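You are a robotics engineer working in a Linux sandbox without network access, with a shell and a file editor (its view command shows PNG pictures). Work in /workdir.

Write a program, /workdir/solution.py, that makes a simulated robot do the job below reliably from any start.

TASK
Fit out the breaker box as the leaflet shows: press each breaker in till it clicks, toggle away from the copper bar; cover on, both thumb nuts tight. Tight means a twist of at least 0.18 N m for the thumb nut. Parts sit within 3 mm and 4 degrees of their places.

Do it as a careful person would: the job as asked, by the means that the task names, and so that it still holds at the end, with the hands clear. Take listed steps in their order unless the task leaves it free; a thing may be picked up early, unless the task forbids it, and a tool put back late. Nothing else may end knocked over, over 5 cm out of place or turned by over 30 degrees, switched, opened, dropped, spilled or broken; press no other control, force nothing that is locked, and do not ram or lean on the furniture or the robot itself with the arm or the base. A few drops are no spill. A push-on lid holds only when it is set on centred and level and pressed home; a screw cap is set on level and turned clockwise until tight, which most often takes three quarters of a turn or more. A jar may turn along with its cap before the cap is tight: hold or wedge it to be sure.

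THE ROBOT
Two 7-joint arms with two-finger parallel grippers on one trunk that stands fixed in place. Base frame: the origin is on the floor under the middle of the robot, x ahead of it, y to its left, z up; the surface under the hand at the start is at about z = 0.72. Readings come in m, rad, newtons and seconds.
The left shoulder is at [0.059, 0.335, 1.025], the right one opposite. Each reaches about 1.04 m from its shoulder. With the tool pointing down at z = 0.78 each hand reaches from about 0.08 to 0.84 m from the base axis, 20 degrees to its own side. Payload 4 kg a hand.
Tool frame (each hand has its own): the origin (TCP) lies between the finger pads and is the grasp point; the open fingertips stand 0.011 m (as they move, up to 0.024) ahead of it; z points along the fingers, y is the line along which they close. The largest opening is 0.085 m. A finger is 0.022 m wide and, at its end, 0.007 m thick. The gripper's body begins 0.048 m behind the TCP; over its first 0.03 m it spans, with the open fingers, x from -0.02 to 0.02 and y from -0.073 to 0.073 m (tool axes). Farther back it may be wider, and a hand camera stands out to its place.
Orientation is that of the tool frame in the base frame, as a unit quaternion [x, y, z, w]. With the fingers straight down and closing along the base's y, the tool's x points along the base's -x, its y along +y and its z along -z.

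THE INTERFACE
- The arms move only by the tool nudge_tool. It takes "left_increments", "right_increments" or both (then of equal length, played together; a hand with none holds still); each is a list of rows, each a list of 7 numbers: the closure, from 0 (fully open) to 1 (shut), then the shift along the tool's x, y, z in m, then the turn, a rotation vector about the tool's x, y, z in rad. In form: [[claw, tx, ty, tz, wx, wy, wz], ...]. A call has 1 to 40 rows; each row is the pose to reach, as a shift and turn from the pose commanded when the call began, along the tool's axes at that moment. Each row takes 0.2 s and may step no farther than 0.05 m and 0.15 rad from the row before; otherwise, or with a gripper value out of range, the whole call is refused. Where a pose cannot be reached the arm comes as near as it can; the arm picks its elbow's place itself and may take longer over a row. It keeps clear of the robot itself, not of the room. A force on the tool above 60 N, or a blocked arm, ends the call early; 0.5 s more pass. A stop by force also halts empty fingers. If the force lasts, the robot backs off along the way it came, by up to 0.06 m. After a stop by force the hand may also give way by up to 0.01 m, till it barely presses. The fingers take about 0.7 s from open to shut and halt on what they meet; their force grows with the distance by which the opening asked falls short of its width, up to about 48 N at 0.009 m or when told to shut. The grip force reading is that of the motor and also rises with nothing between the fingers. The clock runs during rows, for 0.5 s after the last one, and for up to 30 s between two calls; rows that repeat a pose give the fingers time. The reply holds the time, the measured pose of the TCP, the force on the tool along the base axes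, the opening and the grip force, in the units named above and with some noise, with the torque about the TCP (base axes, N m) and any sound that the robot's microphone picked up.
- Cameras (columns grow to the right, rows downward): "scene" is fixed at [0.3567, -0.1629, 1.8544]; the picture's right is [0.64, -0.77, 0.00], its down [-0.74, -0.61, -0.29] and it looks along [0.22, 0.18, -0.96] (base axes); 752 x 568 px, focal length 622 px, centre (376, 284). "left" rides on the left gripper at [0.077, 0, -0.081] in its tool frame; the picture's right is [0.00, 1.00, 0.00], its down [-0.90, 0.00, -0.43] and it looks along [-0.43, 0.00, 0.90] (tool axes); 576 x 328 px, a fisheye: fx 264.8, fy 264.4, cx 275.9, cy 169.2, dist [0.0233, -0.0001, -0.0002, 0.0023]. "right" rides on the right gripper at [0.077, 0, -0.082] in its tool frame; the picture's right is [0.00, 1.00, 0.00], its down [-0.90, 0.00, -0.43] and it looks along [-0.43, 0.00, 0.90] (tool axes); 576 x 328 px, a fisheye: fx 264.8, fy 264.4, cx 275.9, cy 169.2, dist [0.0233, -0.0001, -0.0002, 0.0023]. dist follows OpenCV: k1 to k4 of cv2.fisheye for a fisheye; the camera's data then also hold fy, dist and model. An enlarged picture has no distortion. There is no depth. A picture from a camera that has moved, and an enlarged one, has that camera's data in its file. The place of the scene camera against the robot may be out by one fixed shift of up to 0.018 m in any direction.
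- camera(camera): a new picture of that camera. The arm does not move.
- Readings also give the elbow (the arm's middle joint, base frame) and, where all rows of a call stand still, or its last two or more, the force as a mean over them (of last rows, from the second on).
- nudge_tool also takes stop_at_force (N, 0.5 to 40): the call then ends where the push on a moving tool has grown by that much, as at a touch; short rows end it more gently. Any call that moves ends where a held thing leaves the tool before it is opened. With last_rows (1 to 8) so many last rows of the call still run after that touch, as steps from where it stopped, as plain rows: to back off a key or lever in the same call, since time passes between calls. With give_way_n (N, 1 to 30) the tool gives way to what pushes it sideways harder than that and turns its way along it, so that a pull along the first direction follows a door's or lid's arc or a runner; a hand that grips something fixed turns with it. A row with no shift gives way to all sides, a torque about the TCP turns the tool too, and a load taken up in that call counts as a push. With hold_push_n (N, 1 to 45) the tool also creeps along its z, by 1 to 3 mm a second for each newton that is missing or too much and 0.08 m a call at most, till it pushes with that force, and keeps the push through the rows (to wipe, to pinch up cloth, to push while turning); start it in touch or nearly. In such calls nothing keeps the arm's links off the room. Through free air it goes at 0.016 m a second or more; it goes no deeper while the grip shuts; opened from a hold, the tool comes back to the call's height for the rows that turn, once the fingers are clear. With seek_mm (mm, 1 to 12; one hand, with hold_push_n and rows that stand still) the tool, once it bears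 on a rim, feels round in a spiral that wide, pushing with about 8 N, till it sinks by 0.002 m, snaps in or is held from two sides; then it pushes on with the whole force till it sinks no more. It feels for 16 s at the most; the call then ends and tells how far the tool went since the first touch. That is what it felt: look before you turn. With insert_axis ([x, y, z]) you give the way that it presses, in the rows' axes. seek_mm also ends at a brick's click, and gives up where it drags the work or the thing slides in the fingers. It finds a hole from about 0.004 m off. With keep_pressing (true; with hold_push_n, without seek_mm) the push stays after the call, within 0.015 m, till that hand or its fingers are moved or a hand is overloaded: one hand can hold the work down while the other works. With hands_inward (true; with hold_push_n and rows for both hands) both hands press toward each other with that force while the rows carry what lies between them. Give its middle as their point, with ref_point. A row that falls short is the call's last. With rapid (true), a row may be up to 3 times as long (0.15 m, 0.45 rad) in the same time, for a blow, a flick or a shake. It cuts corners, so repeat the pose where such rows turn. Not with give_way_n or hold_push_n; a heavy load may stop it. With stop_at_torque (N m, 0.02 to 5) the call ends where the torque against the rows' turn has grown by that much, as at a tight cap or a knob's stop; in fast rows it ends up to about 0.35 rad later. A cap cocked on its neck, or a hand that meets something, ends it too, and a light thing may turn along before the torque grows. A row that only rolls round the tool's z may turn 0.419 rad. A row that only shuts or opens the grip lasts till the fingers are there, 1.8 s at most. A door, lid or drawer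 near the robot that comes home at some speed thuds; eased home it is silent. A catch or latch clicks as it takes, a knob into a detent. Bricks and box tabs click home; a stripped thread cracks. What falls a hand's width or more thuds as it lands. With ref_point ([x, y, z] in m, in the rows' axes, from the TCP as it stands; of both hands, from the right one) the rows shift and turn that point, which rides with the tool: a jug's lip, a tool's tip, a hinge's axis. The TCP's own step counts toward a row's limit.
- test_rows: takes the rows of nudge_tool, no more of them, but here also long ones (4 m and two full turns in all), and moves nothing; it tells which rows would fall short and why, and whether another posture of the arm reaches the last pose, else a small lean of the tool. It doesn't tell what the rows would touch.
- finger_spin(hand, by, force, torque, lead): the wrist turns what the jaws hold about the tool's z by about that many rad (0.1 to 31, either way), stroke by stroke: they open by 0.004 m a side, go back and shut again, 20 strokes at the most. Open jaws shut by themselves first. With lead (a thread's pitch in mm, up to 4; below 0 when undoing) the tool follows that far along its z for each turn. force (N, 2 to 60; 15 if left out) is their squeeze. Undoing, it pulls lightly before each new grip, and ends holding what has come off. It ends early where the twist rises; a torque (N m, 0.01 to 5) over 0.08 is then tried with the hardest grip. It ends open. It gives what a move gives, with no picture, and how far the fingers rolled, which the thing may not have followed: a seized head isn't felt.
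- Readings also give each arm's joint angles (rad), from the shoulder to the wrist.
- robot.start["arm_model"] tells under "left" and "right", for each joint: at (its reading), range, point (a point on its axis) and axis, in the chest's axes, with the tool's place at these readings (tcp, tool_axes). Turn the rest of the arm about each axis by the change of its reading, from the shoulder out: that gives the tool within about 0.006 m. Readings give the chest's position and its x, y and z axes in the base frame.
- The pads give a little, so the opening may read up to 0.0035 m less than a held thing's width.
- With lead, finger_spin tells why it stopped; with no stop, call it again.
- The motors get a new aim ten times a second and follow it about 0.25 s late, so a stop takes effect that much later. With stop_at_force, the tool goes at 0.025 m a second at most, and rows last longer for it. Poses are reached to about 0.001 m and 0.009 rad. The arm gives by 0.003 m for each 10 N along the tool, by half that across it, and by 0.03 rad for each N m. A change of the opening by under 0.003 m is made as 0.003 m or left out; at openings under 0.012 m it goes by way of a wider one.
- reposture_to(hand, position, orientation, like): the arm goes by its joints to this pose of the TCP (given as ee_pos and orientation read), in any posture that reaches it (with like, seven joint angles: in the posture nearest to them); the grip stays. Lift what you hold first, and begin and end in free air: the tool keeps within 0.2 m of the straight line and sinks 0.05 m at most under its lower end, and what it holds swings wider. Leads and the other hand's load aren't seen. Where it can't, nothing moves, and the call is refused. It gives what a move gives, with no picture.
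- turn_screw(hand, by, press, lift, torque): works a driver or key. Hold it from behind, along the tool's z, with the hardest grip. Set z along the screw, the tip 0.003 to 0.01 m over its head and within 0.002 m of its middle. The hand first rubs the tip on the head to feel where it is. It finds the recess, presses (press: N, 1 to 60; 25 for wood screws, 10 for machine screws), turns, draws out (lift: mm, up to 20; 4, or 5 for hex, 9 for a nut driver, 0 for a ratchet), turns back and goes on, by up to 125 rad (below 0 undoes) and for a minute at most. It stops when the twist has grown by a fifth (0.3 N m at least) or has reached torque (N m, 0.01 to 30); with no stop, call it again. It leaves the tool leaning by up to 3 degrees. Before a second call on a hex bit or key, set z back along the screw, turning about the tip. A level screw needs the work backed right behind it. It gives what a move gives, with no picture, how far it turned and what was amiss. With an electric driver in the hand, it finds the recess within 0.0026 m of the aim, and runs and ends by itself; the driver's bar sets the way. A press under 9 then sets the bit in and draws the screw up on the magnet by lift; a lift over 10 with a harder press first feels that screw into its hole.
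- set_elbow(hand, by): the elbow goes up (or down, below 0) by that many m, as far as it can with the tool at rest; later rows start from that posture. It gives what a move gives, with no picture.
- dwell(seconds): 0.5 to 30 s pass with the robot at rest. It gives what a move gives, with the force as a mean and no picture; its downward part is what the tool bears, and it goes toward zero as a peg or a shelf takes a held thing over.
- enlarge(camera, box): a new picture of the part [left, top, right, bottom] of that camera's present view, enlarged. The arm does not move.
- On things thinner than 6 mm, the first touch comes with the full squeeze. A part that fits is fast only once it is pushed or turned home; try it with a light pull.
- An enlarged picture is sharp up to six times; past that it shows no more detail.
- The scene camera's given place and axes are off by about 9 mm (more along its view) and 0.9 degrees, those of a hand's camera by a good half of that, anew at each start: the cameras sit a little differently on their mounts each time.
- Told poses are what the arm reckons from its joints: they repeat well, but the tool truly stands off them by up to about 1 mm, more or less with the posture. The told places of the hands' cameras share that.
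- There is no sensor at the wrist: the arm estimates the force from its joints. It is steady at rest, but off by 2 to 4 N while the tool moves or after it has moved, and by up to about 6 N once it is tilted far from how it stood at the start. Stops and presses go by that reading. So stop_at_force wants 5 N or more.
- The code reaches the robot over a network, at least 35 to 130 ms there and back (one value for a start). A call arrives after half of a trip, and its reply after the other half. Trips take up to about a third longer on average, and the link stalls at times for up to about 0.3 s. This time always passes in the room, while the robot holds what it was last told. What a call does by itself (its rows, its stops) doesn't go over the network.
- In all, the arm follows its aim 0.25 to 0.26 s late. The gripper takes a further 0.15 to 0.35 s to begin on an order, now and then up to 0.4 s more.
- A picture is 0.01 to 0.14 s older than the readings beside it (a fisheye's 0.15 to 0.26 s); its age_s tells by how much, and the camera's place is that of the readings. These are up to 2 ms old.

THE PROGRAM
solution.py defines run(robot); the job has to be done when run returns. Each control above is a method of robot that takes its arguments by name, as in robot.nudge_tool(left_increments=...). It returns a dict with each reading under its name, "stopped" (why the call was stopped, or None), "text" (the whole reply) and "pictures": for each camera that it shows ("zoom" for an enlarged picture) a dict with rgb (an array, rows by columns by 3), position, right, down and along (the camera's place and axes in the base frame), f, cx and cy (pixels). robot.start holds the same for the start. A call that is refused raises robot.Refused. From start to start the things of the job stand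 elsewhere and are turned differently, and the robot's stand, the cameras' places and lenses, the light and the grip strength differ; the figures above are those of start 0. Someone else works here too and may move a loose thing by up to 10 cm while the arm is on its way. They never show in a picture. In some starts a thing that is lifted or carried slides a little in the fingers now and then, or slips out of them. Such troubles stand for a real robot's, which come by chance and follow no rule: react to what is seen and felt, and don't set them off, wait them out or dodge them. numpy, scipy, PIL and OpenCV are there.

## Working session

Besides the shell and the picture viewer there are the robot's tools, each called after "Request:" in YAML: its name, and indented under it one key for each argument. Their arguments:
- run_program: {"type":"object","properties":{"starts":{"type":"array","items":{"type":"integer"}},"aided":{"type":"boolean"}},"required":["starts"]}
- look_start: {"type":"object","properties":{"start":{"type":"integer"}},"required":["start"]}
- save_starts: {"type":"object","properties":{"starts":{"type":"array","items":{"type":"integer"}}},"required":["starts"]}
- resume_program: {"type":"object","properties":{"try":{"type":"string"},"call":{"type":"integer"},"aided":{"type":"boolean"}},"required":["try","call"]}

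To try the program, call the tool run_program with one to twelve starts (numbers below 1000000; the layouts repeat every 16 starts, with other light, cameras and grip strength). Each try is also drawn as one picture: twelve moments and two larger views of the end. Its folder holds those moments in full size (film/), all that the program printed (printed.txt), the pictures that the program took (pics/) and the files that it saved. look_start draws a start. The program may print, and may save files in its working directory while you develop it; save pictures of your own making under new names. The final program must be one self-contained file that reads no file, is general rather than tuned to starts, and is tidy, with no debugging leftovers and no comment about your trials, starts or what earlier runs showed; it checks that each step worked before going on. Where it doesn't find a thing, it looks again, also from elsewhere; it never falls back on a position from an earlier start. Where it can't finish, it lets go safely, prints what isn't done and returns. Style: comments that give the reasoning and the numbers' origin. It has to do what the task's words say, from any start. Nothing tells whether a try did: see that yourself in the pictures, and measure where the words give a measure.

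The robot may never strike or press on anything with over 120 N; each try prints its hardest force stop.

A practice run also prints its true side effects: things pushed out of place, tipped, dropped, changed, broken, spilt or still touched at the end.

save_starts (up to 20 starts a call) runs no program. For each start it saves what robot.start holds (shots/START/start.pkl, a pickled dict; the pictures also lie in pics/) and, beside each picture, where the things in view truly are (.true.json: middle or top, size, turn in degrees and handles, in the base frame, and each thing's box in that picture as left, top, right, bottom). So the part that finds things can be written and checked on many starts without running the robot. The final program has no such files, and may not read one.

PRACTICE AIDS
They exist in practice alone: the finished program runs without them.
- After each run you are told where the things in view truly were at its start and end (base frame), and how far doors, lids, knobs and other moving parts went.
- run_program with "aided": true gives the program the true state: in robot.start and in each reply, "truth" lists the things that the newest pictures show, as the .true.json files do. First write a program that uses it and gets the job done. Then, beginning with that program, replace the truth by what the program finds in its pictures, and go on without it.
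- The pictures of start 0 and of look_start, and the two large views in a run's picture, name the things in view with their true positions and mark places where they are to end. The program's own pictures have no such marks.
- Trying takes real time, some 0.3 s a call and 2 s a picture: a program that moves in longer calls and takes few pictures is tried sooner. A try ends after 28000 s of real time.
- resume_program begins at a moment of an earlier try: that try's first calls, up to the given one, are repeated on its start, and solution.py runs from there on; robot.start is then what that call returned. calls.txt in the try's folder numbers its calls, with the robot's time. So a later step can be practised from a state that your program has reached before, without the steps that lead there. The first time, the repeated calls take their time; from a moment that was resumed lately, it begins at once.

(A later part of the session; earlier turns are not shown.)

```bash
cd /workdir && cat src/p3_arm.py; cat src/p2b_find.py
```

```text
# ---------------------------------------------------------------------------- the arms

OPEN = 0.085
# Elbow up, wrist bent downward. The arms mirror each other, so both take these angles.
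EASY_POSTURE = np.array([0.0, 0.8, -0.3, 1.3, 0.1, 1.1, 0.0])
# Planned postures keep off the joints' ends, and off the stretched elbow and wrist. Nor do
# they bend the wrist upward, as the way there leads through the stretched one.
JOINT_LOW = np.array([-2.0, 0.05, -2.0, 0.22, -1.5, 0.35, -2.85])
JOINT_HIGH = np.array([2.0, 1.60, 2.0, 2.35, 1.5, 1.92, 2.85])


class Kinematics:
    """The arm model of robot.start, for many postures at once."""

    def __init__(self, model, chest):
        self.at = np.array(model["at"])
        self.points = apply(chest, model["point"])
        self.axes = unit(np.array(model["axis"]) @ chest[:3, :3].T)
        self.tool = chest @ pose(model["tcp"], np.array(model["tool_axes"]).T)
        self.cross = np.array([np.cross(np.eye(3), axis) for axis in self.axes])

    def forward(self, joints):
        """Tool poses, with a point and the direction of each joint's axis."""
        count = len(joints)
        rotation, offset = np.tile(np.eye(3), (count, 1, 1)), np.zeros((count, 3))
        points, axes = np.empty((count, 7, 3)), np.empty((count, 7, 3))
        for j, cross in enumerate(self.cross):
            points[:, j] = rotation @ self.points[j] + offset
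            axes[:, j] = rotation @ self.axes[j]
            angle = (joints[:, j] - self.at[j])[:, None, None]
            rotation = rotation @ (np.eye(3) + np.sin(angle) * cross
                                   + (1 - np.cos(angle)) * (cross @ cross))
            offset = points[:, j] - rotation @ self.points[j]
        chain = np.tile(np.eye(4), (count, 1, 1))
        chain[:, :3, :3], chain[:, :3, 3] = rotation, offset
        return chain @ self.tool, points, axes

    def solve(self, targets, any_roll=False):
        """Postures for the tool poses, and what each costs (infinite: out of reach)."""
        targets = np.asarray(targets)
        joints = np.tile(EASY_POSTURE, (len(targets), 1))
        for step in range(45):
            tools, points, axes = self.forward(joints)
            # The last joint only rolls the tool, so it is set outright.
            relative = tools[:, :3, :3].transpose(0, 2, 1) @ targets[:, :3, :3]
            roll = np.arctan2(relative[:, 1, 0] - relative[:, 0, 1],
                              relative[:, 0, 0] + relative[:, 1, 1])
            miss = np.concatenate([targets[:, :3, 3] - tools[:, :3, 3],
                                   0.3 * (targets[:, :3, 2] - tools[:, :3, 2])], axis=1)
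            if step == 44:
                break
            axes, points = axes[:, :6], points[:, :6]
            jacobian = np.concatenate([np.cross(axes, tools[:, None, :3, 3] - points),
                                       0.3 * np.cross(axes, tools[:, None, :3, 2])], axis=2)
            ease = (0.15 if step < 30 else 0.0) * (EASY_POSTURE - joints)[:, :6]
            normal = jacobian @ jacobian.transpose(0, 2, 1) + 3e-4 * np.eye(6)
            left = miss - np.einsum("nji,nj->ni", jacobian, ease)
            change = ease + np.linalg.solve(normal, jacobian @ left[:, :, None])[:, :, 0]
            change *= np.minimum(1, 0.4 / np.maximum(np.abs(change).max(1, keepdims=True), 1e-9))
            joints[:, :6] = np.clip(joints[:, :6] + change, JOINT_LOW[:6], JOINT_HIGH[:6])
        joints[:, 6] = roll * np.sign(np.sum(axes[:, 6] * tools[:, :3, 2], axis=1))
        reached = ((np.linalg.norm(miss, axis=1) < 1.0 * MM)
                   & (any_roll | (np.abs(joints[:, 6]) < JOINT_HIGH[6]))
                   & (points[:, 3, 2] > 1.0)            # the elbow well over the table
                   & (points[:, 5, 0] > 0.22))          # the wrist clear of the trunk
        room = np.minimum(joints - JOINT_LOW, JOINT_HIGH - joints)
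        cost = (np.maximum(0.4 - room, 0).sum(axis=1) * 2
                + 0.15 * np.sum((joints - EASY_POSTURE)[:, :6] ** 2, axis=1))
        return joints, np.where(reached, cost, np.inf)


class Hand:
    """One arm with its gripper and camera. It keeps track of the commanded pose."""

    def __init__(self, robot, name, readings):
        self.robot, self.name, self.readings = robot, name, readings
        self.side = 1 if name == "left" else -1
        chest = pose(readings["chest position"], np.array(readings["chest axes"]).T)
        self.kinematics = Kinematics(robot.start["arm_model"][name], chest)
        self.commanded = self.tool
        self.opening = OPEN
        self.load = None                   # the thing held
        self.grasp = None                  # how it was taken
        self.hold = np.eye(4)              # its pose in the tool frame
        self.clicked = False               # whether a click was heard since this was reset
        self.lens = inverse(self.tool) @ told_camera(robot.start["pictures"][name])
        self.mount = np.eye(4)             # the camera's true pose within its told one
        self.balance = np.ones(3, np.float32)
        self.first_view = View(robot.start["pictures"][name], self)

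    def read(self, key):
        return self.readings[f"{self.name}_{key}"]

    @property
    def tool(self):
        return pose(self.read("ee_pos"), Rotation.from_quat(self.read("orientation")).as_matrix())

    def call(self, control, **arguments):
        try:
            reply = getattr(self.robot, control)(**arguments)
        except self.robot.Refused as refusal:
            raise Trouble(f"{control} was refused: {refusal}") from refusal
        self.readings.update({k: v for k, v in reply.items() if k != "pictures"})
        self.clicked |= "snap" in str(reply.get("heard"))
        return reply

    def look(self, point=None, radius=1.0):
        """An enlarged picture of what lies within the radius of a point, or of all ahead."""
        fisheye = self.first_view
        local = (0, 0, 1) if point is None else apply(inverse(self.tool @ self.lens @ self.mount), point)
        half = np.clip(fisheye.focal[0] * np.arctan2(radius, np.linalg.norm(local)), 30, 160)
        centre = np.clip(fisheye.pixels(np.array(local, float)), half, fisheye.size - half)
        box = [int(value) for value in (*(centre - half), *(centre + half))]
        return View(self.call("enlarge", camera=self.name, box=box)["pictures"]["zoom"], self)

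    def rows(self, poses, stride=0.045):
        """Rows through the poses, within 0.05 m and 0.15 rad of each other."""
        origin, rows, last = inverse(self.commanded), [], np.zeros(6)
        for target in poses:
            vector = to_vector(origin @ target)
            step = vector - last
            count = int(max(np.linalg.norm(step[:3]) / stride, np.linalg.norm(step[3:]) / 0.14)) + 1
            rows += [[1 - self.opening / OPEN, *(last + step * k / count).tolist()]
                     for k in range(1, count + 1)]
            last = vector
        return rows

    def play(self, poses, settle=0, stride=0.045, **options):
        """Goes through the poses, in as many calls as it takes, till a call is stopped."""
        poses = list(poses) + [poses[-1]] * settle
        while poses:
            count = 1                      # a rotation vector flips at pi: stay under that
            while (count < len(poses) and gap(self.commanded, poses[count])[1] < 2.4
                   and len(self.rows(poses[:count + 1], stride)) <= 40):
                count += 1
            reply = self.call("nudge_tool", **options,
                              **{f"{self.name}_increments": self.rows(poses[:count], stride)})
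            self.commanded, poses = poses[count - 1], poses[count:]
            if reply["stopped"] or not self.is_at(self.commanded, 6 * MM, 3 * DEG):
                self.commanded = self.tool
                break
        return reply

    def feel(self, target, force, slack=2.5 * MM):
        """Goes to a pose till it touches.

        The force is only reckoned, and now and then stops the tool in free air. So a stop
        that is more than the slack short of the pose counts only the third time.
        """
        for _ in range(3):
            reply = self.play([target], settle=1, stop_at_force=force)
            if self.is_at(target, slack) or "force" not in (reply["stopped"] or ""):
                break
        return reply

    def is_at(self, target, distance=2.5 * MM, angle=1.5 * DEG):
        return np.all(np.less(gap(target, self.tool), (distance, angle)))

    def set_opening(self, opening):
        """Opens or shuts the fingers where the hand is, and tells their true opening."""
        self.opening = float(np.clip(opening, 0.0, OPEN))
        self.play([self.commanded], settle=2)
        return self.read("grip_width")


# ---------------------------------------------------------------------------- finding things

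def ramp(value, low, high):
    return np.clip((value - low) / (high - low), 0, 1)


def tint(name, rgb):
    """How well white-balanced pixels go with a colour, from 0 to 1.

    The bounds lie midway between what the pictures show of it and of the things around it.
    """
    r, g, b = np.moveaxis(rgb, -1, 0)
    wood = ramp((r - b) / (r + b + 20), 0.06, 0.12)
    brass = ramp((g - b) / (g + b + 20), 0.18, 0.26) * (r > 0.95 * g)
    return {"wood": lambda: wood,
            "grey": lambda: 1 - wood,
            "black": lambda: np.maximum((1 - wood) * ramp(g, 165, 125), ramp(g, 75, 55)),
            "dark": lambda: (1 - wood) * ramp(g, 110, 70),
            "white": lambda: (1 - wood) * ramp(g, 65, 100),
            "blue": lambda: ramp((b - r) / (b + 20), 0.17, 0.3),
            "green": lambda: ramp((g - np.maximum(r, b)) / (g + 20), 0.06, 0.14),
            "red": lambda: ramp((r - g - 1.5 * np.abs(g - b)) / (r + 20), 0.12, 0.25),
            "copper": lambda: ramp((r - g) / (r + 20), 0.22, 0.32),
            "brass": lambda: brass,
            "no brass": lambda: 1 - brass}[name]()


def lattice(x, y, z):
    return block(x, y, z) * MM


class Kind:
    """What the things of one sort look like and how they may lie.

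    paints: (colour, points that show it, weight); the first one is looked for first.
    rests: the ways it may lie, as turns; leans: the ways it may also have fallen.
    yaws, grain: how many headings to guess, and how far apart.
    tries: how many of the guesses at one spot to fit.
    """

    def __init__(self, name, shape, paints, rests, leans, yaws, grain, tries=12):
        self.name, self.shape, self.paints = name, shape, paints
        self.yaws, self.grain, self.tries = yaws, grain, tries
        self.rests, self.leans = ([shift(z=-apply(way, shape.corners)[:, 2].min()) @ way for way in ways]
                                  for ways in (rests, leans))


ON_SIDES = [turn(y=np.pi / 2), turn(y=-np.pi / 2)]
ON_ENDS = [turn(x=np.pi / 2), turn(x=-np.pi / 2)]
ON_EDGES = [turn(*swing(unit(up), (0, 0, 1))) for up in block(*[(-1, 0, 1)] * 3) if np.abs(up).sum() > 1]


def breaker_kind(name, slots, body, toggle):
    sides = np.array([-1, 1]) * (slots * PITCH / 2 - 4)
    inside = np.vstack([lattice(sides, (-33, -11, 11, 33), (13, 29, 46)),
                        lattice(sides, (-32, -8, 16), (4,)), lattice(sides, (-16, 14), (58,))])
    paints = [(toggle, lattice(sides - np.sign(sides) * 3.5, (-12, -8), (72,)), 1), (body, inside, 3)]
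    kind = Kind(name, breaker_shape(slots, body == "white"), paints,
                [np.eye(4), *ON_SIDES, *ON_ENDS], ON_EDGES, 24, 4 * MM)
    kind.slots = slots
    return kind


DOUBLE = breaker_kind("double breaker", 2, "black", "green")
GROUND_FAULT = breaker_kind("ground-fault breaker", 1, "white", "red")
SINGLE = breaker_kind("single breaker", 1, "black", "blue")
# From left to right, as the leaflet shows.
ROW = [DOUBLE, GROUND_FAULT, SINGLE, SINGLE, GROUND_FAULT, SINGLE, SINGLE]

NUT_KIND = Kind("thumb nut", NUT, [("brass", circle(9, 11.5, count=8)[1:] * MM, 2),
                                   ("no brass", lattice((-15, 15), (-15, 15), (-4, 26)), 1)],
                [turn(y=-angle * DEG) for angle in (0, 90, 180, 55)],
                [turn(y=-angle * DEG) for angle in (28, 120, 150)], 12, 4 * MM, tries=26)
COVER_KIND = Kind("cover", COVER, [
    ("dark", lattice((-22, 0, 22), (HANDLE_Y,), (20,)), 1),
    ("dark", lattice((-22, 0, 22), (-HANDLE_Y,), (20,)), 1),
    ("white", lattice((-145, -105, -65, 65, 105, 145), (-75, -30, 30, 75), (PLATE,)), 3),
    ("wood", lattice((-80, -40, 0, 40, 80), (0,), (PLATE,)), 1)], [np.eye(4)],
    [turn(x * DEG, y * DEG) for x, y in ((0, 13), (0, 24), (22, 0), (40, 0), (15, 13), (-15, 13))], 72, 8 * MM)
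BOX_KIND = Kind("box", BOX, [
    ("copper", lattice(np.arange(-96, 97, 24), (29.5,), (20,)), 2),
    ("dark", lattice(np.arange(-96, 97, 48), (-25, 5), (SEAT,)), 1),
    ("grey", lattice((-143, -70, 0, 70, 143), (-73, 73), (BOX_TOP,)), 1)], [np.eye(4)], [], 72, 8 * MM)


class Thing:
    def __init__(self, kind, place, shape=None):
        self.kind, self.pose = kind, place
        self.shape = shape or kind.shape

    @property
    def middle(self):
        return apply(self.pose, self.shape.middle)


def colour_at(views, colour, points, others=()):
    """The colour's match at the points in each view, and whether that view shows them."""
    flat = points.reshape(-1, 3)
    values, seen = np.zeros((2, len(views), len(flat)), np.float32)
    for k, view in enumerate(views):
        if colour not in view.tints:
            view.tints[colour] = tint(colour, view.rgb * view.hand.balance)
        column, row = np.clip(np.rint(view.project(flat)).astype(int), 0, view.size - 1).T
        seen[k] = view.unblocked[row, column] & (view.shows(flat, others) if others else True)
        values[k] = view.tints[colour][row, column] * seen[k]
    shape = (len(views), *points.shape[:-1])
    return values.reshape(shape), seen.reshape(shape)


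def likeness(kind, places, views, others=()):
    """How well the colours in the views go with a thing at each of the poses, from 0 to 1."""
    total = 0
    for colour, points, weight in kind.paints:
        world = points @ places[:, :3, :3].transpose(0, 2, 1) + places[:, None, :3, 3]
        values, seen = colour_at(views, colour, world, others)
        total += weight * values.sum(axis=(0, 2)) / np.maximum(seen.sum(axis=(0, 2)), len(points) / 2)
    return total / sum(weight for *_, weight in kind.paints)


def guesses(kind, views, centre, extent, level, others, rests):
    """Poses within the extent of the centre that the colours allow, the likeliest first."""
    colour, points, _ = kind.paints[0]
    axes = [np.arange(c - e, c + e, kind.grain) for c, e in zip(centre, extent)]
    found, scores = [np.empty((0, 4, 4))], [[]]
    for rest in rests:
        # The mark is the first paint's uppermost part, which the thing itself is least apt to hide.
        marks = apply(rest, points)
        mark = marks[marks[:, 2] > marks[:, 2].max() - 5 * MM].mean(axis=0)
        grid = np.stack(np.meshgrid(*axes, [level + mark[2]]), axis=-1).reshape(-1, 3)
        grid = grid[colour_at(views, colour, grid)[0].max(axis=0) > 0.5]
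        values, seen = colour_at(views, colour, grid, others)
        # Even so, it may show in no more than a quarter of the views.
        grid = grid[values.sum(axis=0) > 0.24 * np.maximum(seen.sum(axis=0), 1)]
        if len(grid) == 0:
            continue
        round_from_above = kind.shape is NUT and abs(rest[2, 2]) > 0.99
        for yaw in np.linspace(0, 2 * np.pi, 1 if round_from_above else kind.yaws, endpoint=False):
            places = np.tile(turn(z=yaw) @ shift(*-mark) @ rest, (len(grid), 1, 1))
            places[:, :3, 3] += grid
            found.append(places)
            scores.append(likeness(kind, places, views))
    scores = np.concatenate(scores)
    order = np.argsort(-scores)
    return np.vstack(found)[order[scores[order] > 0.55]]


# How far a guess may be off. What lies over the board's edge leans by up to 20 degrees.
ROUGH = [8 * MM] * 3 + [15 * DEG] * 3
ROUGH_LEVEL = [15 * MM, 15 * MM, 6 * MM, 0.1 * DEG, 0.1 * DEG, 10 * DEG]
SURE = 0.6                                 # true fits rate 0.7 to 1, false ones under 0.5


def merit(kind, place, views, leeway, reaches, others):
    """Fits a pose, and rates it by its edges.

    The colours only have to go along, as a thing hides up to a third of its own paints.
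    """
    place, support = fit(kind.shape, place, views, leeway, reaches, others)
    colours = ramp(likeness(kind, place[None], views, others)[0], 0.2, 0.65)
    if kind is NUT_KIND:                   # brass may glare white, and nothing else has its shape
        colours = max(colours, ramp(support, 0.8, 0.9))
    return support * colours, place


def right_way_up(nut, view):
    """A nut's pose, turned over about its disc if a close view shows that face of it."""
    over, sight = shift(z=(HUB + NUT_TOP) * MM) @ turn(x=np.pi), view.camera[:3, 3] - nut[:3, 3]
    facing = nut[:3, 2] @ unit(sight)
    plain = nut if facing > 0 else nut @ over
    bore, sink = (fit(rim, place, [view], [0.3 * MM] * 3 + [0.1 * DEG] * 3, (1, 1))[1]
                  for rim, place in ((BORE, plain), (COUNTERSINK, plain @ over)))
    if abs(facing) < 0.5 or view.focal[0] * MM / np.linalg.norm(sight) < 2 or max(bore, sink) < 0.6:
        return nut
    # The bore's edge shows from both sides, the countersink's rates 0.5 at most on the wrong one.
    return plain if bore > sink + 0.25 else plain @ over


def best_views(views, point, others):
    """The three nearest views that show a point."""
    return sorted((view for view in views if view.shows(point[None], others)[0]),
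                  key=lambda view: np.linalg.norm(view.camera[:3, 3] - point))[:3] or views[-1:]


def find(kind, views, centre, extent, level, others=(), most=1, fallen=False):
    """The things of a kind that the views show near the centre, at about a level, the surest first.

    most: how many there can be; five more spots than that are tried.
    """
    places = guesses(kind, views, centre[:2], extent, level, others, kind.leans if fallen else kind.rests)
    leeway = ROUGH_LEVEL if kind is BOX_KIND else ROUGH
    mark, results = kind.paints[0][1].mean(axis=0), []
    for _ in range(most + 5):
        if len(places) == 0:
            break
        # Take the guesses round the best one's mark, and of those each way of lying once.
        marks = places[:, :3, :3] @ mark + places[:, :3, 3]
        near = np.linalg.norm((marks - marks[0])[:, :2], axis=1) < 16 * MM
        group, places, tries = places[near], places[~near], []
        while len(group) and len(tries) < kind.tries * (1 + 2 * fallen):
            tries.append(group[0])
            group = group[np.sum(group[:, :3, :3] * group[0, :3, :3], axis=(1, 2)) < 1 + 2 * np.cos(20 * DEG)]
        useful = best_views(views, apply(tries[0], kind.shape.middle), others)
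        rated = [merit(kind, place, useful, leeway, (9, 6, 4, 2.5), others) for place in tries]
        rated = [merit(kind, place, useful, leeway, (4, 3, 2, 1.5, 1.5), others)
                 for _, place in sorted(rated, key=lambda pair: -pair[0])[:4]]
        value, place = max(rated, key=lambda pair: pair[0])
        results.append((value, Thing(kind, place)))
    kept = []
    for value, thing in sorted(results, key=lambda pair: -pair[0]):
        if value > SURE and not any(overlap(thing, other) for other in (*others, *kept)):
            kept.append(thing)
    return kept


def overlap(a, b):
    """Whether two things would take up the same room."""
    inner = a.shape.middle + 0.6 * (a.shape.skin - a.shape.middle)
    return np.mean(b.shape.depths(apply(inverse(b.pose) @ a.pose, inner)).min(axis=1) < 0) > 0.05
```

```bash
cd /workdir && cat src/p2_vision.py; cat dev/hooks.py dev/off.py; cat /tmp/t17.py; cat tools/brief.sh; nproc
```

```text
# ---------------------------------------------------------------------------- seeing

def told_camera(picture):
    axes = np.array([picture["right"], picture["down"], picture["along"]]).T
    return pose(picture["position"], Rotation.from_matrix(axes).as_matrix())


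class View:
    """A hand camera's picture, with the way from points to its pixels and back."""

    # Brightness, red against blue, green against both. Colour counts for more than
    # brightness, as a shadow's edge has none.
    CHANNELS = np.float32([[1 / 3, 1 / 3, 1 / 3], [0.9, 0, -0.9], [-0.5, 1, -0.5]])

    def __init__(self, picture, hand):
        self.hand, self.told = hand, told_camera(picture)
        self.tool = self.told @ inverse(hand.lens)
        self.focal = np.array([picture["f"], picture.get("fy", picture["f"])])
        self.centre = np.array([picture["cx"], picture["cy"]]) - 0.5
        self.distortion = picture.get("dist")
        self.rgb = cv2.GaussianBlur(np.float32(picture["rgb"]), (0, 0), 0.7)
        self.size = np.array(self.rgb.shape[1::-1])
        self.gripper = gripper_shape(round(hand.read("grip_width") / MM))
        self.tints = {}

    @cached_property
    def unblocked(self):
        """The pixels that show the room, and neither the hand nor the picture's rim."""
        grid = np.stack(np.meshgrid(*(np.linspace(0, n - 1, n // 4) for n in self.size)), axis=-1)
        free = self.shows(self.camera[:3, 3] + 0.3 * self.rays(grid.reshape(-1, 2)))
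        free = np.uint8(free.reshape(grid.shape[:2]))
        return cv2.resize(free, self.size, interpolation=cv2.INTER_NEAREST) > 0

    @property
    def camera(self):
        return self.told @ self.hand.mount

    def bend(self, angle):
        return angle * np.polyval(np.r_[self.distortion[::-1], 1], angle ** 2)

    def pixels(self, local):
        """Pixels of points in the camera's frame."""
        across, depth = local[..., :2], local[..., 2:]
        if self.distortion is None:
            return across / np.maximum(depth, 1e-4) * self.focal + self.centre
        angle = np.arctan2(np.linalg.norm(across, axis=-1, keepdims=True), depth)
        return unit(across) * self.bend(angle) * self.focal + self.centre

    def project(self, points):
        return self.pixels(apply(inverse(self.camera), points))

    def rays(self, pixels):
        across = (np.asarray(pixels) - self.centre) / self.focal
        radius = np.linalg.norm(across, axis=-1, keepdims=True)
        if self.distortion is None:
            angle = np.arctan(radius)
        else:
            table = np.linspace(0, 1.5, 200)
            angle = np.interp(radius, self.bend(table), table)
        return np.concatenate([unit(across) * np.sin(angle), np.cos(angle)], -1) @ self.camera[:3, :3].T

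    def ground(self, pixels, height):
        """Where the pixels' rays come down to a height."""
        eye, rays = self.camera[:3, 3], self.rays(pixels)
        return eye + rays * (height - eye[2]) / np.minimum(rays[..., 2:], -0.05)

    def framed(self, points):
        """Whether the points lie in the picture; the fisheye's ends 60 degrees off its axis."""
        local = apply(inverse(self.camera), points)
        pixels = self.pixels(local)
        return (np.all((pixels > 3) & (pixels < self.size - 4), axis=-1)
                & (unit(local)[..., 2] > 0.52))

    def shows(self, points, others=()):
        """Whether the points lie in the picture and behind neither the hand nor a thing."""
        eye, seen = self.camera[:3, 3], self.framed(points)
        for shape, place, margin in [(self.gripper, self.tool, 1.0 * MM),
                                     *((thing.shape, thing.pose, 0.0) for thing in others)]:
            back = inverse(place)
            seen[seen] = ~shape.hides(apply(back, eye), apply(back, points[seen]), margin)
        return seen

    def sample(self, image, pixels):
        flat = np.float32(pixels).reshape(len(pixels), -1, 2)
        values = cv2.remap(image, flat, None, cv2.INTER_LINEAR, borderMode=cv2.BORDER_REPLICATE)
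        return values.reshape(pixels.shape[:-1] + image.shape[2:])

    def visible_edges(self, shape, place, others):
        """The indices of the shape's edge samples that this view should show."""
        eye = apply(inverse(place), self.camera[:3, 3])
        sight = unit(eye - shape.points)
        first, second = (np.sum(normal * sight, axis=1) for normal in shape.normals)
        sharp = np.sum(shape.normals[0] * shape.normals[1], axis=1) < 0.6
        # A crease shows if a face beside it does, a round surface only at its outline.
        shown = (first * second <= 0) | (sharp & (np.minimum(first, second) > 0.15))
        shown &= np.abs(np.sum(shape.tangents * sight, axis=1)) < 0.95
        index = np.flatnonzero(shown)
        index = index[~shape.hides(eye, shape.points[index])]
        points = apply(place, shape.points[index])
        return index[self.framed(points) if others is None else self.shows(points, others)]

    def match(self, shape, place, index, reach):
        """Looks across each edge sample, as far as reach, for the picture's own edge.

        Gives the samples in the camera's frame, the direction looked in, the distance
        found along it, that distance's standard error, how clear the edge is (0 to 1),
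        and how surely it should show: one with the thing itself behind it often doesn't.
        """
        relative = inverse(self.camera) @ place
        local = apply(relative, shape.points[index])
        tangents = shape.tangents[index] @ relative[:3, :3].T
        across = unit(np.cross(tangents, local))
        pixels = self.pixels(local)
        along = unit(self.pixels(local + 1e-4 * tangents) - pixels)
        normal = along[:, ::-1] * [1, -1]
        scale = np.sum((self.pixels(local + 1e-4 * across) - pixels) * normal, axis=1) / 1e-4
        normal, scale = normal * np.sign(scale)[:, None], np.abs(scale)
        span = np.maximum(reach * scale, 2.0)
        stride = np.maximum(span / 14, 0.75)[:, None]
        offsets = np.arange(-16, 17) * stride
        grid = (pixels[:, None, None] + offsets[:, :, None, None] * normal[:, None, None]
                + np.array([-1.5, 0, 1.5])[:, None] * along[:, None, None])
        profile = self.sample(self.rgb, grid).mean(axis=2) @ self.CHANNELS.T
        change = profile[:, 2:] - profile[:, :-2]
        strength = np.linalg.norm(change, axis=2)
        middle, left, right = strength[:, 1:-1], strength[:, :-2], strength[:, 2:]
        # Contrast is taken against the local brightness, so black on dark grey counts too.
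        contrast = middle / (profile[:, 2:-2, 0] + 40)
        clear = np.clip((contrast - 0.025) / 0.1, 0, None) ** 0.5
        nearness = np.exp(-0.7 * (offsets[:, 2:-2] / span[:, None]) ** 2)
        merit = clear * nearness * ((middle >= left) & (middle > right)
                                    & (np.abs(offsets[:, 2:-2]) <= span[:, None]))
        best = np.arange(len(index)), merit.argmax(axis=1)
        fraction = 0.5 * (right - left)[best] / np.maximum((2 * middle - left - right)[best], 1e-3)
        found = offsets[:, 2:-2][best] + np.clip(fraction, -0.5, 0.5) * stride[:, 0]
        # Half a pixel, and 0.3 mm for the model and for the arm's own reckoning.
        error = np.hypot(0.5 / scale, 0.3 * MM)
        eye = apply(inverse(place), self.camera[:3, 3])
        inner = shape.hides(eye, 2 * shape.points[index] - eye)
        return (local, across, found / scale, error, np.minimum(clear[best], 1) * (merit[best] > 0),
                np.where(inner, 0.3, 1.0))


def robust_step(table, reach, stiffness, total):
    """One round of least squares, which lets go of edges that don't go with the rest.

    Each row of the table holds an edge sample's derivatives, then what match found.
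    Gives the step, and the share of the samples that bear it out.
    """
    jacobian, (distance, error, clear, due) = table[:, :-4], table[:, -4:].T
    step = np.zeros(len(total))
    for softness in (0.9, 0.45, 0.3, 0.3):
        excess = (distance - jacobian @ step) / np.maximum(1.5 * error, softness * reach)
        # Samples along one edge share their errors, so each counts for a fifth.
        weighted = jacobian.T * clear / (5 * error ** 2 * (1 + excess ** 2) ** 2)
        step = np.linalg.solve(weighted @ jacobian + stiffness, weighted @ distance - stiffness @ total)
    return step, np.average(clear * (np.abs(distance - jacobian @ step) < 2 * error), weights=due)


def moved(place, step, pivot):
    """A pose shifted, and turned about a point of its own, along the base's axes."""
    centre = shift(*apply(place, pivot))
    return centre @ from_vector(step) @ inverse(centre) @ place


def fit(shape, place, views, leeway, reaches, others=(), axes=np.eye(3)):
    """Moves a shape till its edges lie on those in the views.

    leeway: how far (one sigma) it may lie off the given place, along and about the
    axes. reaches: how far to look for the edges, round by round, in mm.
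    Gives the pose and the share of the visible edges that the pictures bear out.
    """
    frame = np.kron(np.eye(2), axes)
    stiffness, total, support = frame @ np.diag(1 / np.square(leeway)) @ frame.T, np.zeros(6), 0.0
    for reach in np.array(reaches) * MM:
        shown = [(view, view.visible_edges(shape, place, others)) for view in views]
        shown = [(view, index) for view, index in shown if len(index) >= 8]
        if not shown:
            return place, 0.0
        parts = []
        for view, index in shown:
            local, across, *rest = view.match(shape, place, index, reach)
            lever = apply(view.camera, local) - apply(place, shape.middle)
            across = across @ view.camera[:3, :3].T
            parts.append(np.column_stack([across, np.cross(lever, across), *rest]))
        step, support = robust_step(np.vstack(parts), reach, stiffness, total)
        place, total = moved(place, step, shape.middle), total + step
    return place, support


def calibrate(hand, views, box, reaches, leeway):
    """Fits how the camera sits on its mount, and with it the box's pose.

    The pads fix the camera's place. The box, level and seen from several sides, fixes
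    its turn. The mount is off by some 5 mm and 0.5 degrees.
    """
    stiffness = np.diag(1 / np.square(np.r_[[6 * MM] * 3, [0.6 * DEG] * 3, leeway]))
    total = np.zeros(6)
    for reach in np.array(reaches) * MM:
        parts = []
        for view, on_box in product(views, (False, True) if box is not None else (False,)):
            shape, place = (BOX, box) if on_box else (PADS, view.tool)
            index = view.visible_edges(shape, place, () if on_box else None)
            if len(index) >= 8:
                local, across, *rest = view.match(shape, place, index, reach)
                way = across @ view.camera[:3, :3].T * on_box
                lever = apply(view.camera, local) - apply(place, shape.middle)
                parts.append(np.column_stack([-across, -np.cross(local, across),
                                              way, np.cross(lever, way), *rest]))
        if not parts:
            return box, 0.0
        table = np.vstack(parts)
        step, support = robust_step(table, reach, stiffness, np.r_[to_vector(hand.mount), total])
        hand.mount, total = hand.mount @ from_vector(step[:6]), total + step[6:]
        if box is not None:
            box = moved(box, step[6:], BOX.middle)
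    return box, support


# ======== development hooks (not part of the final program)
import pickle, time, sys, traceback
np.set_printoptions(precision=1, suppress=True, linewidth=200)
_LOG, _TXT = [], open('log.txt', 'w')
_S = {'job': None, 'rd': {}}
def _say(*a):
    print(f"{_S['rd'].get('time_s', 0):7.1f}", *a, file=_TXT, flush=True)
def _v(T): 
    v = to_vector(T); return np.r_[v[:3] * 1e3, v[3:] / DEG]
_call = Hand.call
def _call2(self, control, **kw):
    _S['rd'] = self.readings
    r = _call(self, control, **kw)
    _S['n'] = _S.get('n', 0) + 1
    if control == 'enlarge':
        job = _S['job']; pic = dict(r['pictures']['zoom'])
        pic['jpg'] = cv2.imencode('.png', pic.pop('rgb'))[1]
        who = [f.name for f in traceback.extract_stack()[-6:-1]]
        _LOG.append(dict(pic=pic, hand=self.name, lens=self.lens, mount=self.mount, balance=self.balance, width=self.read('grip_width'), who=who, n=_S['n'],
                         hold=self.hold, load=self.load and self.load.kind.name, truth=r.get('truth'), widths=list(job.widths), extra=(job.covered, list(job.nuts)),
                         things=[(t.kind.name if t.kind else ('board' if t.shape is BOARD else 'leaflet'), t.pose) for t in job.things()]))
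        _say(f"#{_S['n']} pic {len(_LOG)-1}", self.name[0], who[-2], who[-3])
    else:
        opts = {k: v for k, v in kw.items() if 'increments' not in k and k not in ('hand', 'position', 'orientation', 'like')}
        if opts or r.get('stopped') or r.get('heard') or control != 'nudge_tool':
            extra = {k: r[k] for k in ('heard', 'fingers rolled', 'strokes') if k in r}
            _say(f"#{_S['n']}", control[:6], self.name[0], opts, 'p', self.tool[:3, 3] * 1e3, 'F', np.array(self.read('wrist_force')), 'w', round(self.read('grip_width') * 1e3, 1), extra or '', (r.get('stopped') or '').replace('the force on the tool changed by as much as was asked','TOUCH').replace('stopped in ','').split(';')[0])
    return r
Hand.call = _call2
def _wrap(cls, name, before=None, after=None):
    f = getattr(cls, name)
    def g(self, *a, **k):
        s = before(self, *a, **k) if before else None
        try: r = f(self, *a, **k)
        except Trouble as t:
            if not getattr(t, 'said', 0): _say('TROUBLE in', name, t.args, t.where is not None and t.where * 1e3); t.said = 1
            raise
        if after: after(self, s, r, *a, **k)
        return r
    setattr(cls, name, g)
_merit = merit
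def merit(*a, **k):
    r = _merit(*a, **k); _S.setdefault('m', []).append(round(float(r[0]), 2)); return r
_fit = fit
def fit(*a, **k):
    r = _fit(*a, **k); _S.setdefault('f', []).append(round(float(r[1]), 2)); _S['last'] = r[0]; return r
def _clr(): _S['m'] = []; _S['f'] = []
def _tilt(T): return round(float(np.degrees(np.arccos(np.clip(T[2, 2], -1, 1)))))
_wrap(Job, 'pick', lambda s, h, t, g: _say('PICK', h.name, t.kind.name, t.middle * 1e3, 'tilt', _tilt(t.pose), 'width', g.width, 'final', g.final, 'fwd', g.tool[:3, 2], 'tooltilt', 180 - _tilt(t.pose @ g.tool)))
_wrap(Job, 'confirm', lambda s, t, v: (_clr(), t.pose)[1], lambda s, p, r, t, v: _say(' confirm', t.kind.name, r, _S['m'][0], len(_S['m']), _S['m'][-2:], _v(inverse(p) @ t.pose)))
_wrap(Job, 'check_hold', lambda s, h, v=None: _clr(), lambda s, p, r, h, v=None: _say(' hold', r, _S['f'][0], max(_S['f']), len(_S['f']), _v(h.hold @ h.grasp.tool)))
_wrap(Job, 'find_on_stud', lambda s, *a: _clr(), lambda s, p, r, side, seat: _say(' ON STUD', _S['m'], _v(inverse(s.box.pose @ seat) @ r)))
_isf = Job.is_fast
def _isf2(hand):
    r = _isf(hand); _say(' FAST', r); return r
Job.is_fast = staticmethod(_isf2)
_wrap(Job, 'check_box', lambda s, v: (_clr(), s.box.pose)[1], lambda s, p, r, v: _say(' box', r, _S['f'][0] if _S['f'] else 0, max(_S['f'], default=0), len(_S['f']), _v(inverse(p) @ s.box.pose)[[0, 1, 2, 5]]))
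_wrap(Job, 'tune_camera', lambda s, h: _clr(), lambda s, p, r, h: _say('TUNE', h.name, _v(h.mount), _S['f'][-3:], s.box.pose[:3, 3] * 1e3, round(heading(s.box.pose) / DEG, 2), h.balance * 100))
_wrap(Job, 'find_fixtures', lambda s, v: _clr(), lambda s, p, r, v: _say('FIXTURES', _S['f'][:6], len(_S['f']), [_v(inverse(s.box.pose) @ t.pose)[[0, 1, 5]] for t in s.fixed[1:]]))
_wrap(Job, 'update', None, lambda s, p, r, v, **k: _say('STOCK', k or '', [(t.kind.name[:3], (t.middle * 1e3).round().astype(int).tolist(), _tilt(t.pose)) for t in s.loose], 'missing', [k.name for k in set(s.wanted) if s.missing(k)]))
_wrap(Job, 'unwind', lambda s, h: _say('UNWIND', h.name, h.tool[:3, 3] * 1e3, h.read('joint angles')))
_wrap(Job, 'lower', None, lambda s, p, r, h, place, *a, **k: _say(' lower ->', round(r * 1e3, 1), 'in box', _v(inverse(s.box.pose) @ h.load.pose)))
for _n in ('set_aside', 'fit_breaker', 'put_cover_on', 'start_nut', 'tighten', 'make_room', 'take_stock', 'free_hands', 'put_down'):
    _wrap(Job, _n, lambda s, *a, _n=_n, **k: _say(_n.upper(), round(time.process_time(), 1)))
[_wrap(Job, _n) for _n in ('move', 'aim', 'lift', 'mind_load')]
_KINDS = {k.name: k for k in (DOUBLE, GROUND_FAULT, SINGLE, NUT_KIND, COVER_KIND, BOX_KIND)}
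def _name(t): return t.kind.name if t.kind else ('board' if t.shape is BOARD else 'leaflet')
def _snap(job, tag=''):
    st = dict(table=job.table, covered=job.covered, nuts=list(job.nuts), left=len(job.steps), widths=list(job.widths), wanted=[k.name for k in job.wanted], n=_S['n'],
              fixed=[(_name(t), t.pose) for t in job.fixed], loose=[(_name(t), t.pose) for t in job.loose], readings=dict(job.hands[0].readings),
              hands=[dict(mount=h.mount, balance=h.balance, commanded=h.commanded, opening=h.opening, hold=h.hold, load=h.load and (h.load.kind.name, GRASPS[h.load.kind].index(h.grasp))) for h in job.hands])
    st['readings'].pop('truth', None)
    _S.setdefault('snaps', {})[_S['n']] = st
    _say('SNAP', _S['n'], tag)
def _restore(robot, run, n):
    D = pickle.load(open(f'/workdir/runs/{run}/snaps.pkl', 'rb')); st = D[n]
    class R:
        start = D['start']
        def __getattr__(s, k): return getattr(robot, k)
    job = Job(R()); job.table, job.widths, job.wanted = st['table'], st['widths'], [_KINDS[k] for k in st['wanted']]
    job.covered, job.nuts = st.get('covered', 'cover' not in st['wanted']), st.get('nuts', [-1] * (st['wanted'] == ['thumb nut']))
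    job.steps = job.steps[-st.get('left', len(job.wanted)):]; st['fixed'] = st['fixed'][:3]
    mk = lambda n, p: Thing(_KINDS.get(n), p, {'board': BOARD, 'leaflet': LEAFLET, 'box': box_shape(job.widths, job.covered, job.nuts)}.get(n))
    job.fixed, job.loose = [mk(*a) for a in st['fixed']], [mk(*a) for a in st['loose']]
    job.box, job.board = job.fixed[:2]; job.hands[0].readings.update(st['readings']); _S['n'] = n; _S['start'] = D['start']
    for h, d in zip(job.hands, st['hands']):
        ld = d.pop('load'); h.__dict__.update(d)
        if ld: h.load = Thing(_KINDS[ld[0]], h.tool @ h.hold); h.grasp = GRASPS[h.load.kind][ld[1]]
    return job
[_wrap(Job, _n, lambda s, *a: _snap(s, s.steps[0][0])) for _n in ('fit_breaker', 'put_cover_on', 'fit_nut')]
def _go_on(robot, run, n):
    job = _restore(robot, run, n)
    while job.steps and job.insist(job.steps[0][1]): job.steps.pop(0)
    job.finish(); print('left', len(job.steps))
_wrap(Job, 'fetch', None, lambda s, p, r, *a: _snap(s, 'fetched'))
_init = Job.__init__
def _init2(self, robot): _S['job'] = self; _S['start'] = robot.start; _init(self, robot)
Job.__init__ = _init2
_run = run
def run(robot):
    try: globals().get('_test', _run)(robot)
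    except Exception: _say(traceback.format_exc()); raise
    finally:
        _say('END cpu', time.process_time()); pickle.dump(_LOG, open('log.pkl', 'wb')); pickle.dump({**_S.get('snaps', {}), 'start': _S['start']}, open('snaps.pkl', 'wb'))
# offline: the whole dev build, without a robot
import os, pickle
os.chdir('/tmp')
_src=''.join(open(f'/workdir/src/{f}').read() for f in sorted(os.listdir('/workdir/src')) if f.endswith('.py'))+open('/workdir/dev/hooks.py').read()
exec(compile(_src,'sol','exec'))
class NoRobot:
    class Refused(Exception): pass
def offjob(run,n): return _restore(NoRobot(),run,n)
exec(open('/workdir/dev/off.py').read())
import re
n=[int(l.split()[2]) for l in open('/workdir/runs/022_start40/log.txt') if 'SNAP' in l][-1]
job=offjob('022_start40',n)
th=[t for t in job.loose if t.kind is SINGLE][0]; print(th.middle*1e3, th.pose[:3,:3].round(2)*100)
ter=job.terrain(th); half=12.7
side=np.sign(th.pose[2,0])
for width in (74,40):
  for angle in range(35,146,10):
    sin, cos = np.sin(angle * DEG), abs(np.cos(angle * DEG))
    x = side * max(2.5 - half + 11 * cos, -9 * sin); fw=leaning(angle,(side,0,0)); o=[]
    for flip in (1,-1):
        g=Grasp((x,0,30+8*fw[2]) if width==74 else (x,0,SHOULDER+2.5+11*sin),fw,(0,flip,0),width,0)
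        T=th.pose@g.tool; pts=hand_points(g.width,g.opening)
        o+=[[round(ter.headroom([T@s],pts)[0,0]*1e3) for s in (np.eye(4),ENTRY)], [(round(float(h.kinematics.solve([T])[1][0]),1),round(float(h.kinematics.solve([HOVER@T@ENTRY])[1][0]),1)) for h in job.hands]]
    print(width,angle,(T[:3,2]*100).round(),*o)
#!/bin/bash
# brief.sh RUN [pattern] : the main events of a run
grep -E "${2:-PICK|TROUBLE|STOCK |UNWIND|FAST|ON STUD|Error|PUT_DOWN|MAKE_ROOM|END}" /workdir/runs/$1/log.txt | grep -v TAKE_STOCK | cut -c1-${3:-150} | sed 's/  */ /g'
2
```

```bash
cd /workdir && ls shots | head -40; ls runs | tail -20; cat dev/lib.py | head -60; python3 /tmp/t17.py; cat /tmp/t10.py
```

```text
0
1
10
11
12
13
14
15
2
3
4
5
6
7
8
9
010_start17
010_start19
010_start29
011_start17
011_start19
011_start29
012_start17
013_start17
014_start17
015_start17
016_start17
017_start17
018_start17
019_start17
020_start17
021_start17
022_start35
022_start40
022_start41
022_start42
import pickle,sys,time
src=''.join(open(f'/workdir/src/{f}').read() for f in ('p0_head.py','p1_shapes.py','p2_vision.py','p2b_find.py','p3_arm.py','p4_plan.py'))
exec(compile(src,'sol','exec'))
np.set_printoptions(precision=2,suppress=True,linewidth=170)
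class FakeHand:
    def __init__(s,name,lens): s.name=name; s.lens=lens; s.mount=np.eye(4); s.w=0.085
    def read(s,k): return s.w
class T:
    def __init__(s,shape,pose): s.shape=shape; s.pose=pose
def load(run):
    L=pickle.load(open(f'/workdir/runs/{run}/log.pkl','rb')); H={}; V=[]
    for l in L[1:]:
        if l['hand'] not in H: H[l['hand']]=FakeHand(l['hand'],inverse(l['tool'])@told_camera(l['pic']))
        h=H[l['hand']]; h.w=l['width']; v=View(l['pic'],h); v.tag=l['tag']; v.raw=l['pic']['rgb']; V.append(v)
    return L[0]['truth'],H,V
def draw(v,items,scale=2,others=(),gamma=0.7,crop=None):
    im=(255*(v.raw[:,:,::-1]/255.)**gamma).astype(np.uint8)
    im=cv2.resize(im,None,fx=scale,fy=scale,interpolation=cv2.INTER_CUBIC); allp=[]
    for k,(shape,place) in enumerate(items):
        idx=v.visible_edges(shape,place,others)
        px=(v.project(apply(place,shape.points[idx]))+.5)*scale-.5; allp.append(px)
        for p in px: cv2.circle(im,tuple((p*16).astype(int)),14,[(0,0,255),(0,255,0),(255,0,255),(0,255,255),(255,255,0)][k%5],-1,cv2.LINE_AA,4)
    if crop is not None:
        p=np.vstack(allp)
        if len(p):
            a=np.maximum(p.min(0)-crop,0).astype(int); b=(p.max(0)+crop).astype(int); im=im[a[1]:b[1],a[0]:b[0]]
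    return im
def tile(ims,cols,w,path='/tmp/m.png'):
    ims=[cv2.resize(i,None,fx=w/max(i.shape[1],1),fy=w/max(i.shape[1],1),interpolation=cv2.INTER_AREA) for i in ims]
    ims=[np.pad(i[:,:w],((0,0),(0,max(0,w-i.shape[1])),(0,0))) for i in ims]
    rows=[]
    for i in range(0,len(ims),cols):
        r=ims[i:i+cols]; h=max(x.shape[0] for x in r)
        rows.append(np.hstack([np.pad(x,((0,h-x.shape[0]),(0,0),(0,0))) for x in r]+[np.zeros((h,w,3),np.uint8)]*(cols-len(r))))
    cv2.imwrite(path,np.vstack(rows))
def true_box(truth):
    c=[t for t in truth if t['name']=='breaker box'][0]['centre']
    return shift(c[0],c[1],0.732)@turn(z=-np.pi/2)
KINDS={k.name:k for k in (DOUBLE,GROUND_FAULT,SINGLE,NUT_KIND,COVER_KIND,BOX_KIND)}
def logview(e):
    h=FakeHand(e['hand'],e['lens']); h.mount=e['mount']; h.balance=e['balance']; h.w=e['width']
    pic=dict(e['pic']); pic['rgb']=cv2.imdecode(pic['jpg'],1); v=View(pic,h); v.raw=pic['rgb']; v.e=e
    v.things=[Thing(KINDS.get(n),p,{'board':BOARD,'leaflet':LEAFLET,'box':box_shape(e['widths'],*e.get('extra',()))}.get(n)) for n,p in e['things']]
    v.screens=[t for t in v.things if t.shape is not BOARD]
    return v
def logs(run): return pickle.load(open(f'/workdir/runs/{run}/log.pkl','rb'))
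def label(im,s):
    im=np.ascontiguousarray(im); cv2.putText(im,str(s),(5,int(im.shape[1]/18)+4),0,im.shape[1]/650,(0,0,255),max(1,im.shape[1]//350)); return im
def V6(T): v=to_vector(T); return np.r_[v[:3]*1e3,v[3:]/DEG]
def surveys(names=None):
    """(name, views, truth, box, screens) of the first sweep of logged runs"""
    M=pickle.load(open('/workdir/dev/mounts.pkl','rb'))
    import glob,os
    for run in names or sorted(os.path.basename(os.path.dirname(p)) for p in glob.glob('/workdir/runs/0[01]*/log.pkl')):
        if run<'008': continue
        if run[:3]=='008':
            s=int(run[9:]); truth,H,V=load(run)
            for n,h in H.items():
                h.mount,B=M[s,n]; vs=[v for v in V if v.hand is h and v.tag=='box']
                P=apply(B,lattice((-140,-120,120,140),(-9,9),(66,))); c=np.median(np.vstack([v.sample(v.rgb,v.project(P))[v.shows(P)] for v in vs]),0); h.balance=np.float32(c.mean()/c)
[737.3 -19.9 744.4] [[ -0.  76.  65.]
 [ -0. -65.  76.]
 [100.   0.   0.]]
74 35 [-53. -62. -57.] [-114, -127] [(inf, inf), (inf, inf)] [-91, -88] [(inf, inf), (inf, inf)]
74 45 [-46. -54. -71.] [-74, -76] [(inf, inf), (inf, inf)] [-13, -14] [(inf, inf), (inf, inf)]
74 55 [-37. -44. -82.] [-26, -25] [(inf, inf), (inf, inf)] [3, 23] [(inf, inf), (inf, inf)]
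74 65 [-27. -32. -91.] [3, 15] [(inf, inf), (inf, inf)] [3, 25] [(inf, inf), (inf, inf)]
74 75 [-17. -20. -97.] [-13, 27] [(inf, inf), (inf, inf)] [-13, 27] [(inf, inf), (inf, inf)]
74 85 [  -6.   -7. -100.] [-17, 9] [(inf, inf), (inf, inf)] [-17, 9] [(inf, inf), (inf, inf)]
74 95 [   6.    7. -100.] [-20, 5] [(inf, inf), (0.7, 0.7)] [-20, 5] [(inf, inf), (1.3, 1.3)]
74 105 [ 17.  20. -97.] [-23, 1] [(inf, inf), (0.1, 0.1)] [-23, 1] [(inf, inf), (0.6, 0.6)]
74 115 [ 27.  32. -91.] [-27, -18] [(inf, inf), (0.5, 0.2)] [-27, -12] [(inf, inf), (0.9, 0.6)]
74 125 [ 37.  44. -82.] [-32, -32] [(inf, inf), (inf, 0.9)] [-43, -32] [(inf, inf), (inf, 1.0)]
74 135 [ 46.  54. -71.] [-38, -38] [(inf, inf), (inf, inf)] [-66, -36] [(inf, inf), (inf, inf)]
74 145 [ 53.  62. -57.] [-45, -43] [(inf, inf), (inf, inf)] [-88, -55] [(inf, inf), (inf, inf)]
40 35 [-53. -62. -57.] [-165, -174] [(inf, inf), (inf, inf)] [-116, -113] [(inf, inf), (inf, inf)]
40 45 [-46. -54. -71.] [-120, -126] [(inf, inf), (inf, inf)] [-50, -49] [(inf, inf), (inf, inf)]
40 55 [-37. -44. -82.] [-75, -70] [(inf, inf), (inf, inf)] [3, 7] [(inf, inf), (inf, inf)]
40 65 [-27. -32. -91.] [-37, -26] [(inf, inf), (inf, inf)] [3, 25] [(inf, inf), (inf, inf)]
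40 75 [-17. -20. -97.] [-4, 13] [(inf, inf), (inf, inf)] [3, 27] [(inf, inf), (inf, inf)]
40 85 [  -6.   -7. -100.] [3, 28] [(inf, inf), (inf, inf)] [3, 28] [(inf, inf), (inf, inf)]
40 95 [   6.    7. -100.] [3, 28] [(inf, inf), (inf, inf)] [3, 28] [(inf, inf), (inf, inf)]
40 105 [ 17.  20. -97.] [3, 27] [(inf, inf), (0.2, 0.1)] [3, 27] [(inf, inf), (0.7, 0.6)]
40 115 [ 27.  32. -91.] [-1, 8] [(inf, inf), (0.3, 0.1)] [-1, 8] [(inf, inf), (0.7, 0.5)]
40 125 [ 37.  44. -82.] [-17, -9] [(inf, inf), (inf, 0.8)] [-24, -16] [(inf, inf), (inf, 1.0)]
40 135 [ 46.  54. -71.] [-29, -20] [(inf, inf), (inf, inf)] [-44, -43] [(inf, inf), (inf, inf)]
40 145 [ 53.  62. -57.] [-40, -30] [(inf, inf), (inf, inf)] [-71, -70] [(inf, inf), (inf, inf)]
exec(open('/workdir/dev/off.py').read())
job=offjob('017_start17',563)
top=shift(-STUD_X*MM,0,STUD_TOP*MM)
t0=time.time(); plan=Plan(job.hands,job.terrain(),NUT_KIND,job.box.pose@top,job.resting_places(NUT_KIND)); print('plan s',time.time()-t0,len(plan.places),len(plan.grasps))
print(plan.value.round(1).reshape(-1)[1:].reshape(-1,8))
def rate(th):
    job.straighten(th); c=plan.costs(job.terrain(th),th.pose[None])[:,:,0]; a=c+plan.onward; h,g=np.unravel_index(a.argmin(),a.shape)
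    return np.isfinite(c).sum(), round(a.min(),1), h, plan.grasps[g].width, plan.grasps[g].tool[:3,2].round(2)
for th in job.loose: print(th.middle*1e3,rate(th))
th=job.loose[0]; keep=th.pose.copy()
for x,y in ((0.73,-0.07),(0.82,-0.35),(0.77,-0.21),(0.4,-0.1)):
  for r in range(4):
    o=[]
    for yaw in range(0,360,20):
        th.pose=shift(x,y,0.732)@turn(z=yaw*DEG)@NUT_KIND.rests[r]; o.append(float(rate(th)[1]))
    print(x,y,r,o)
```

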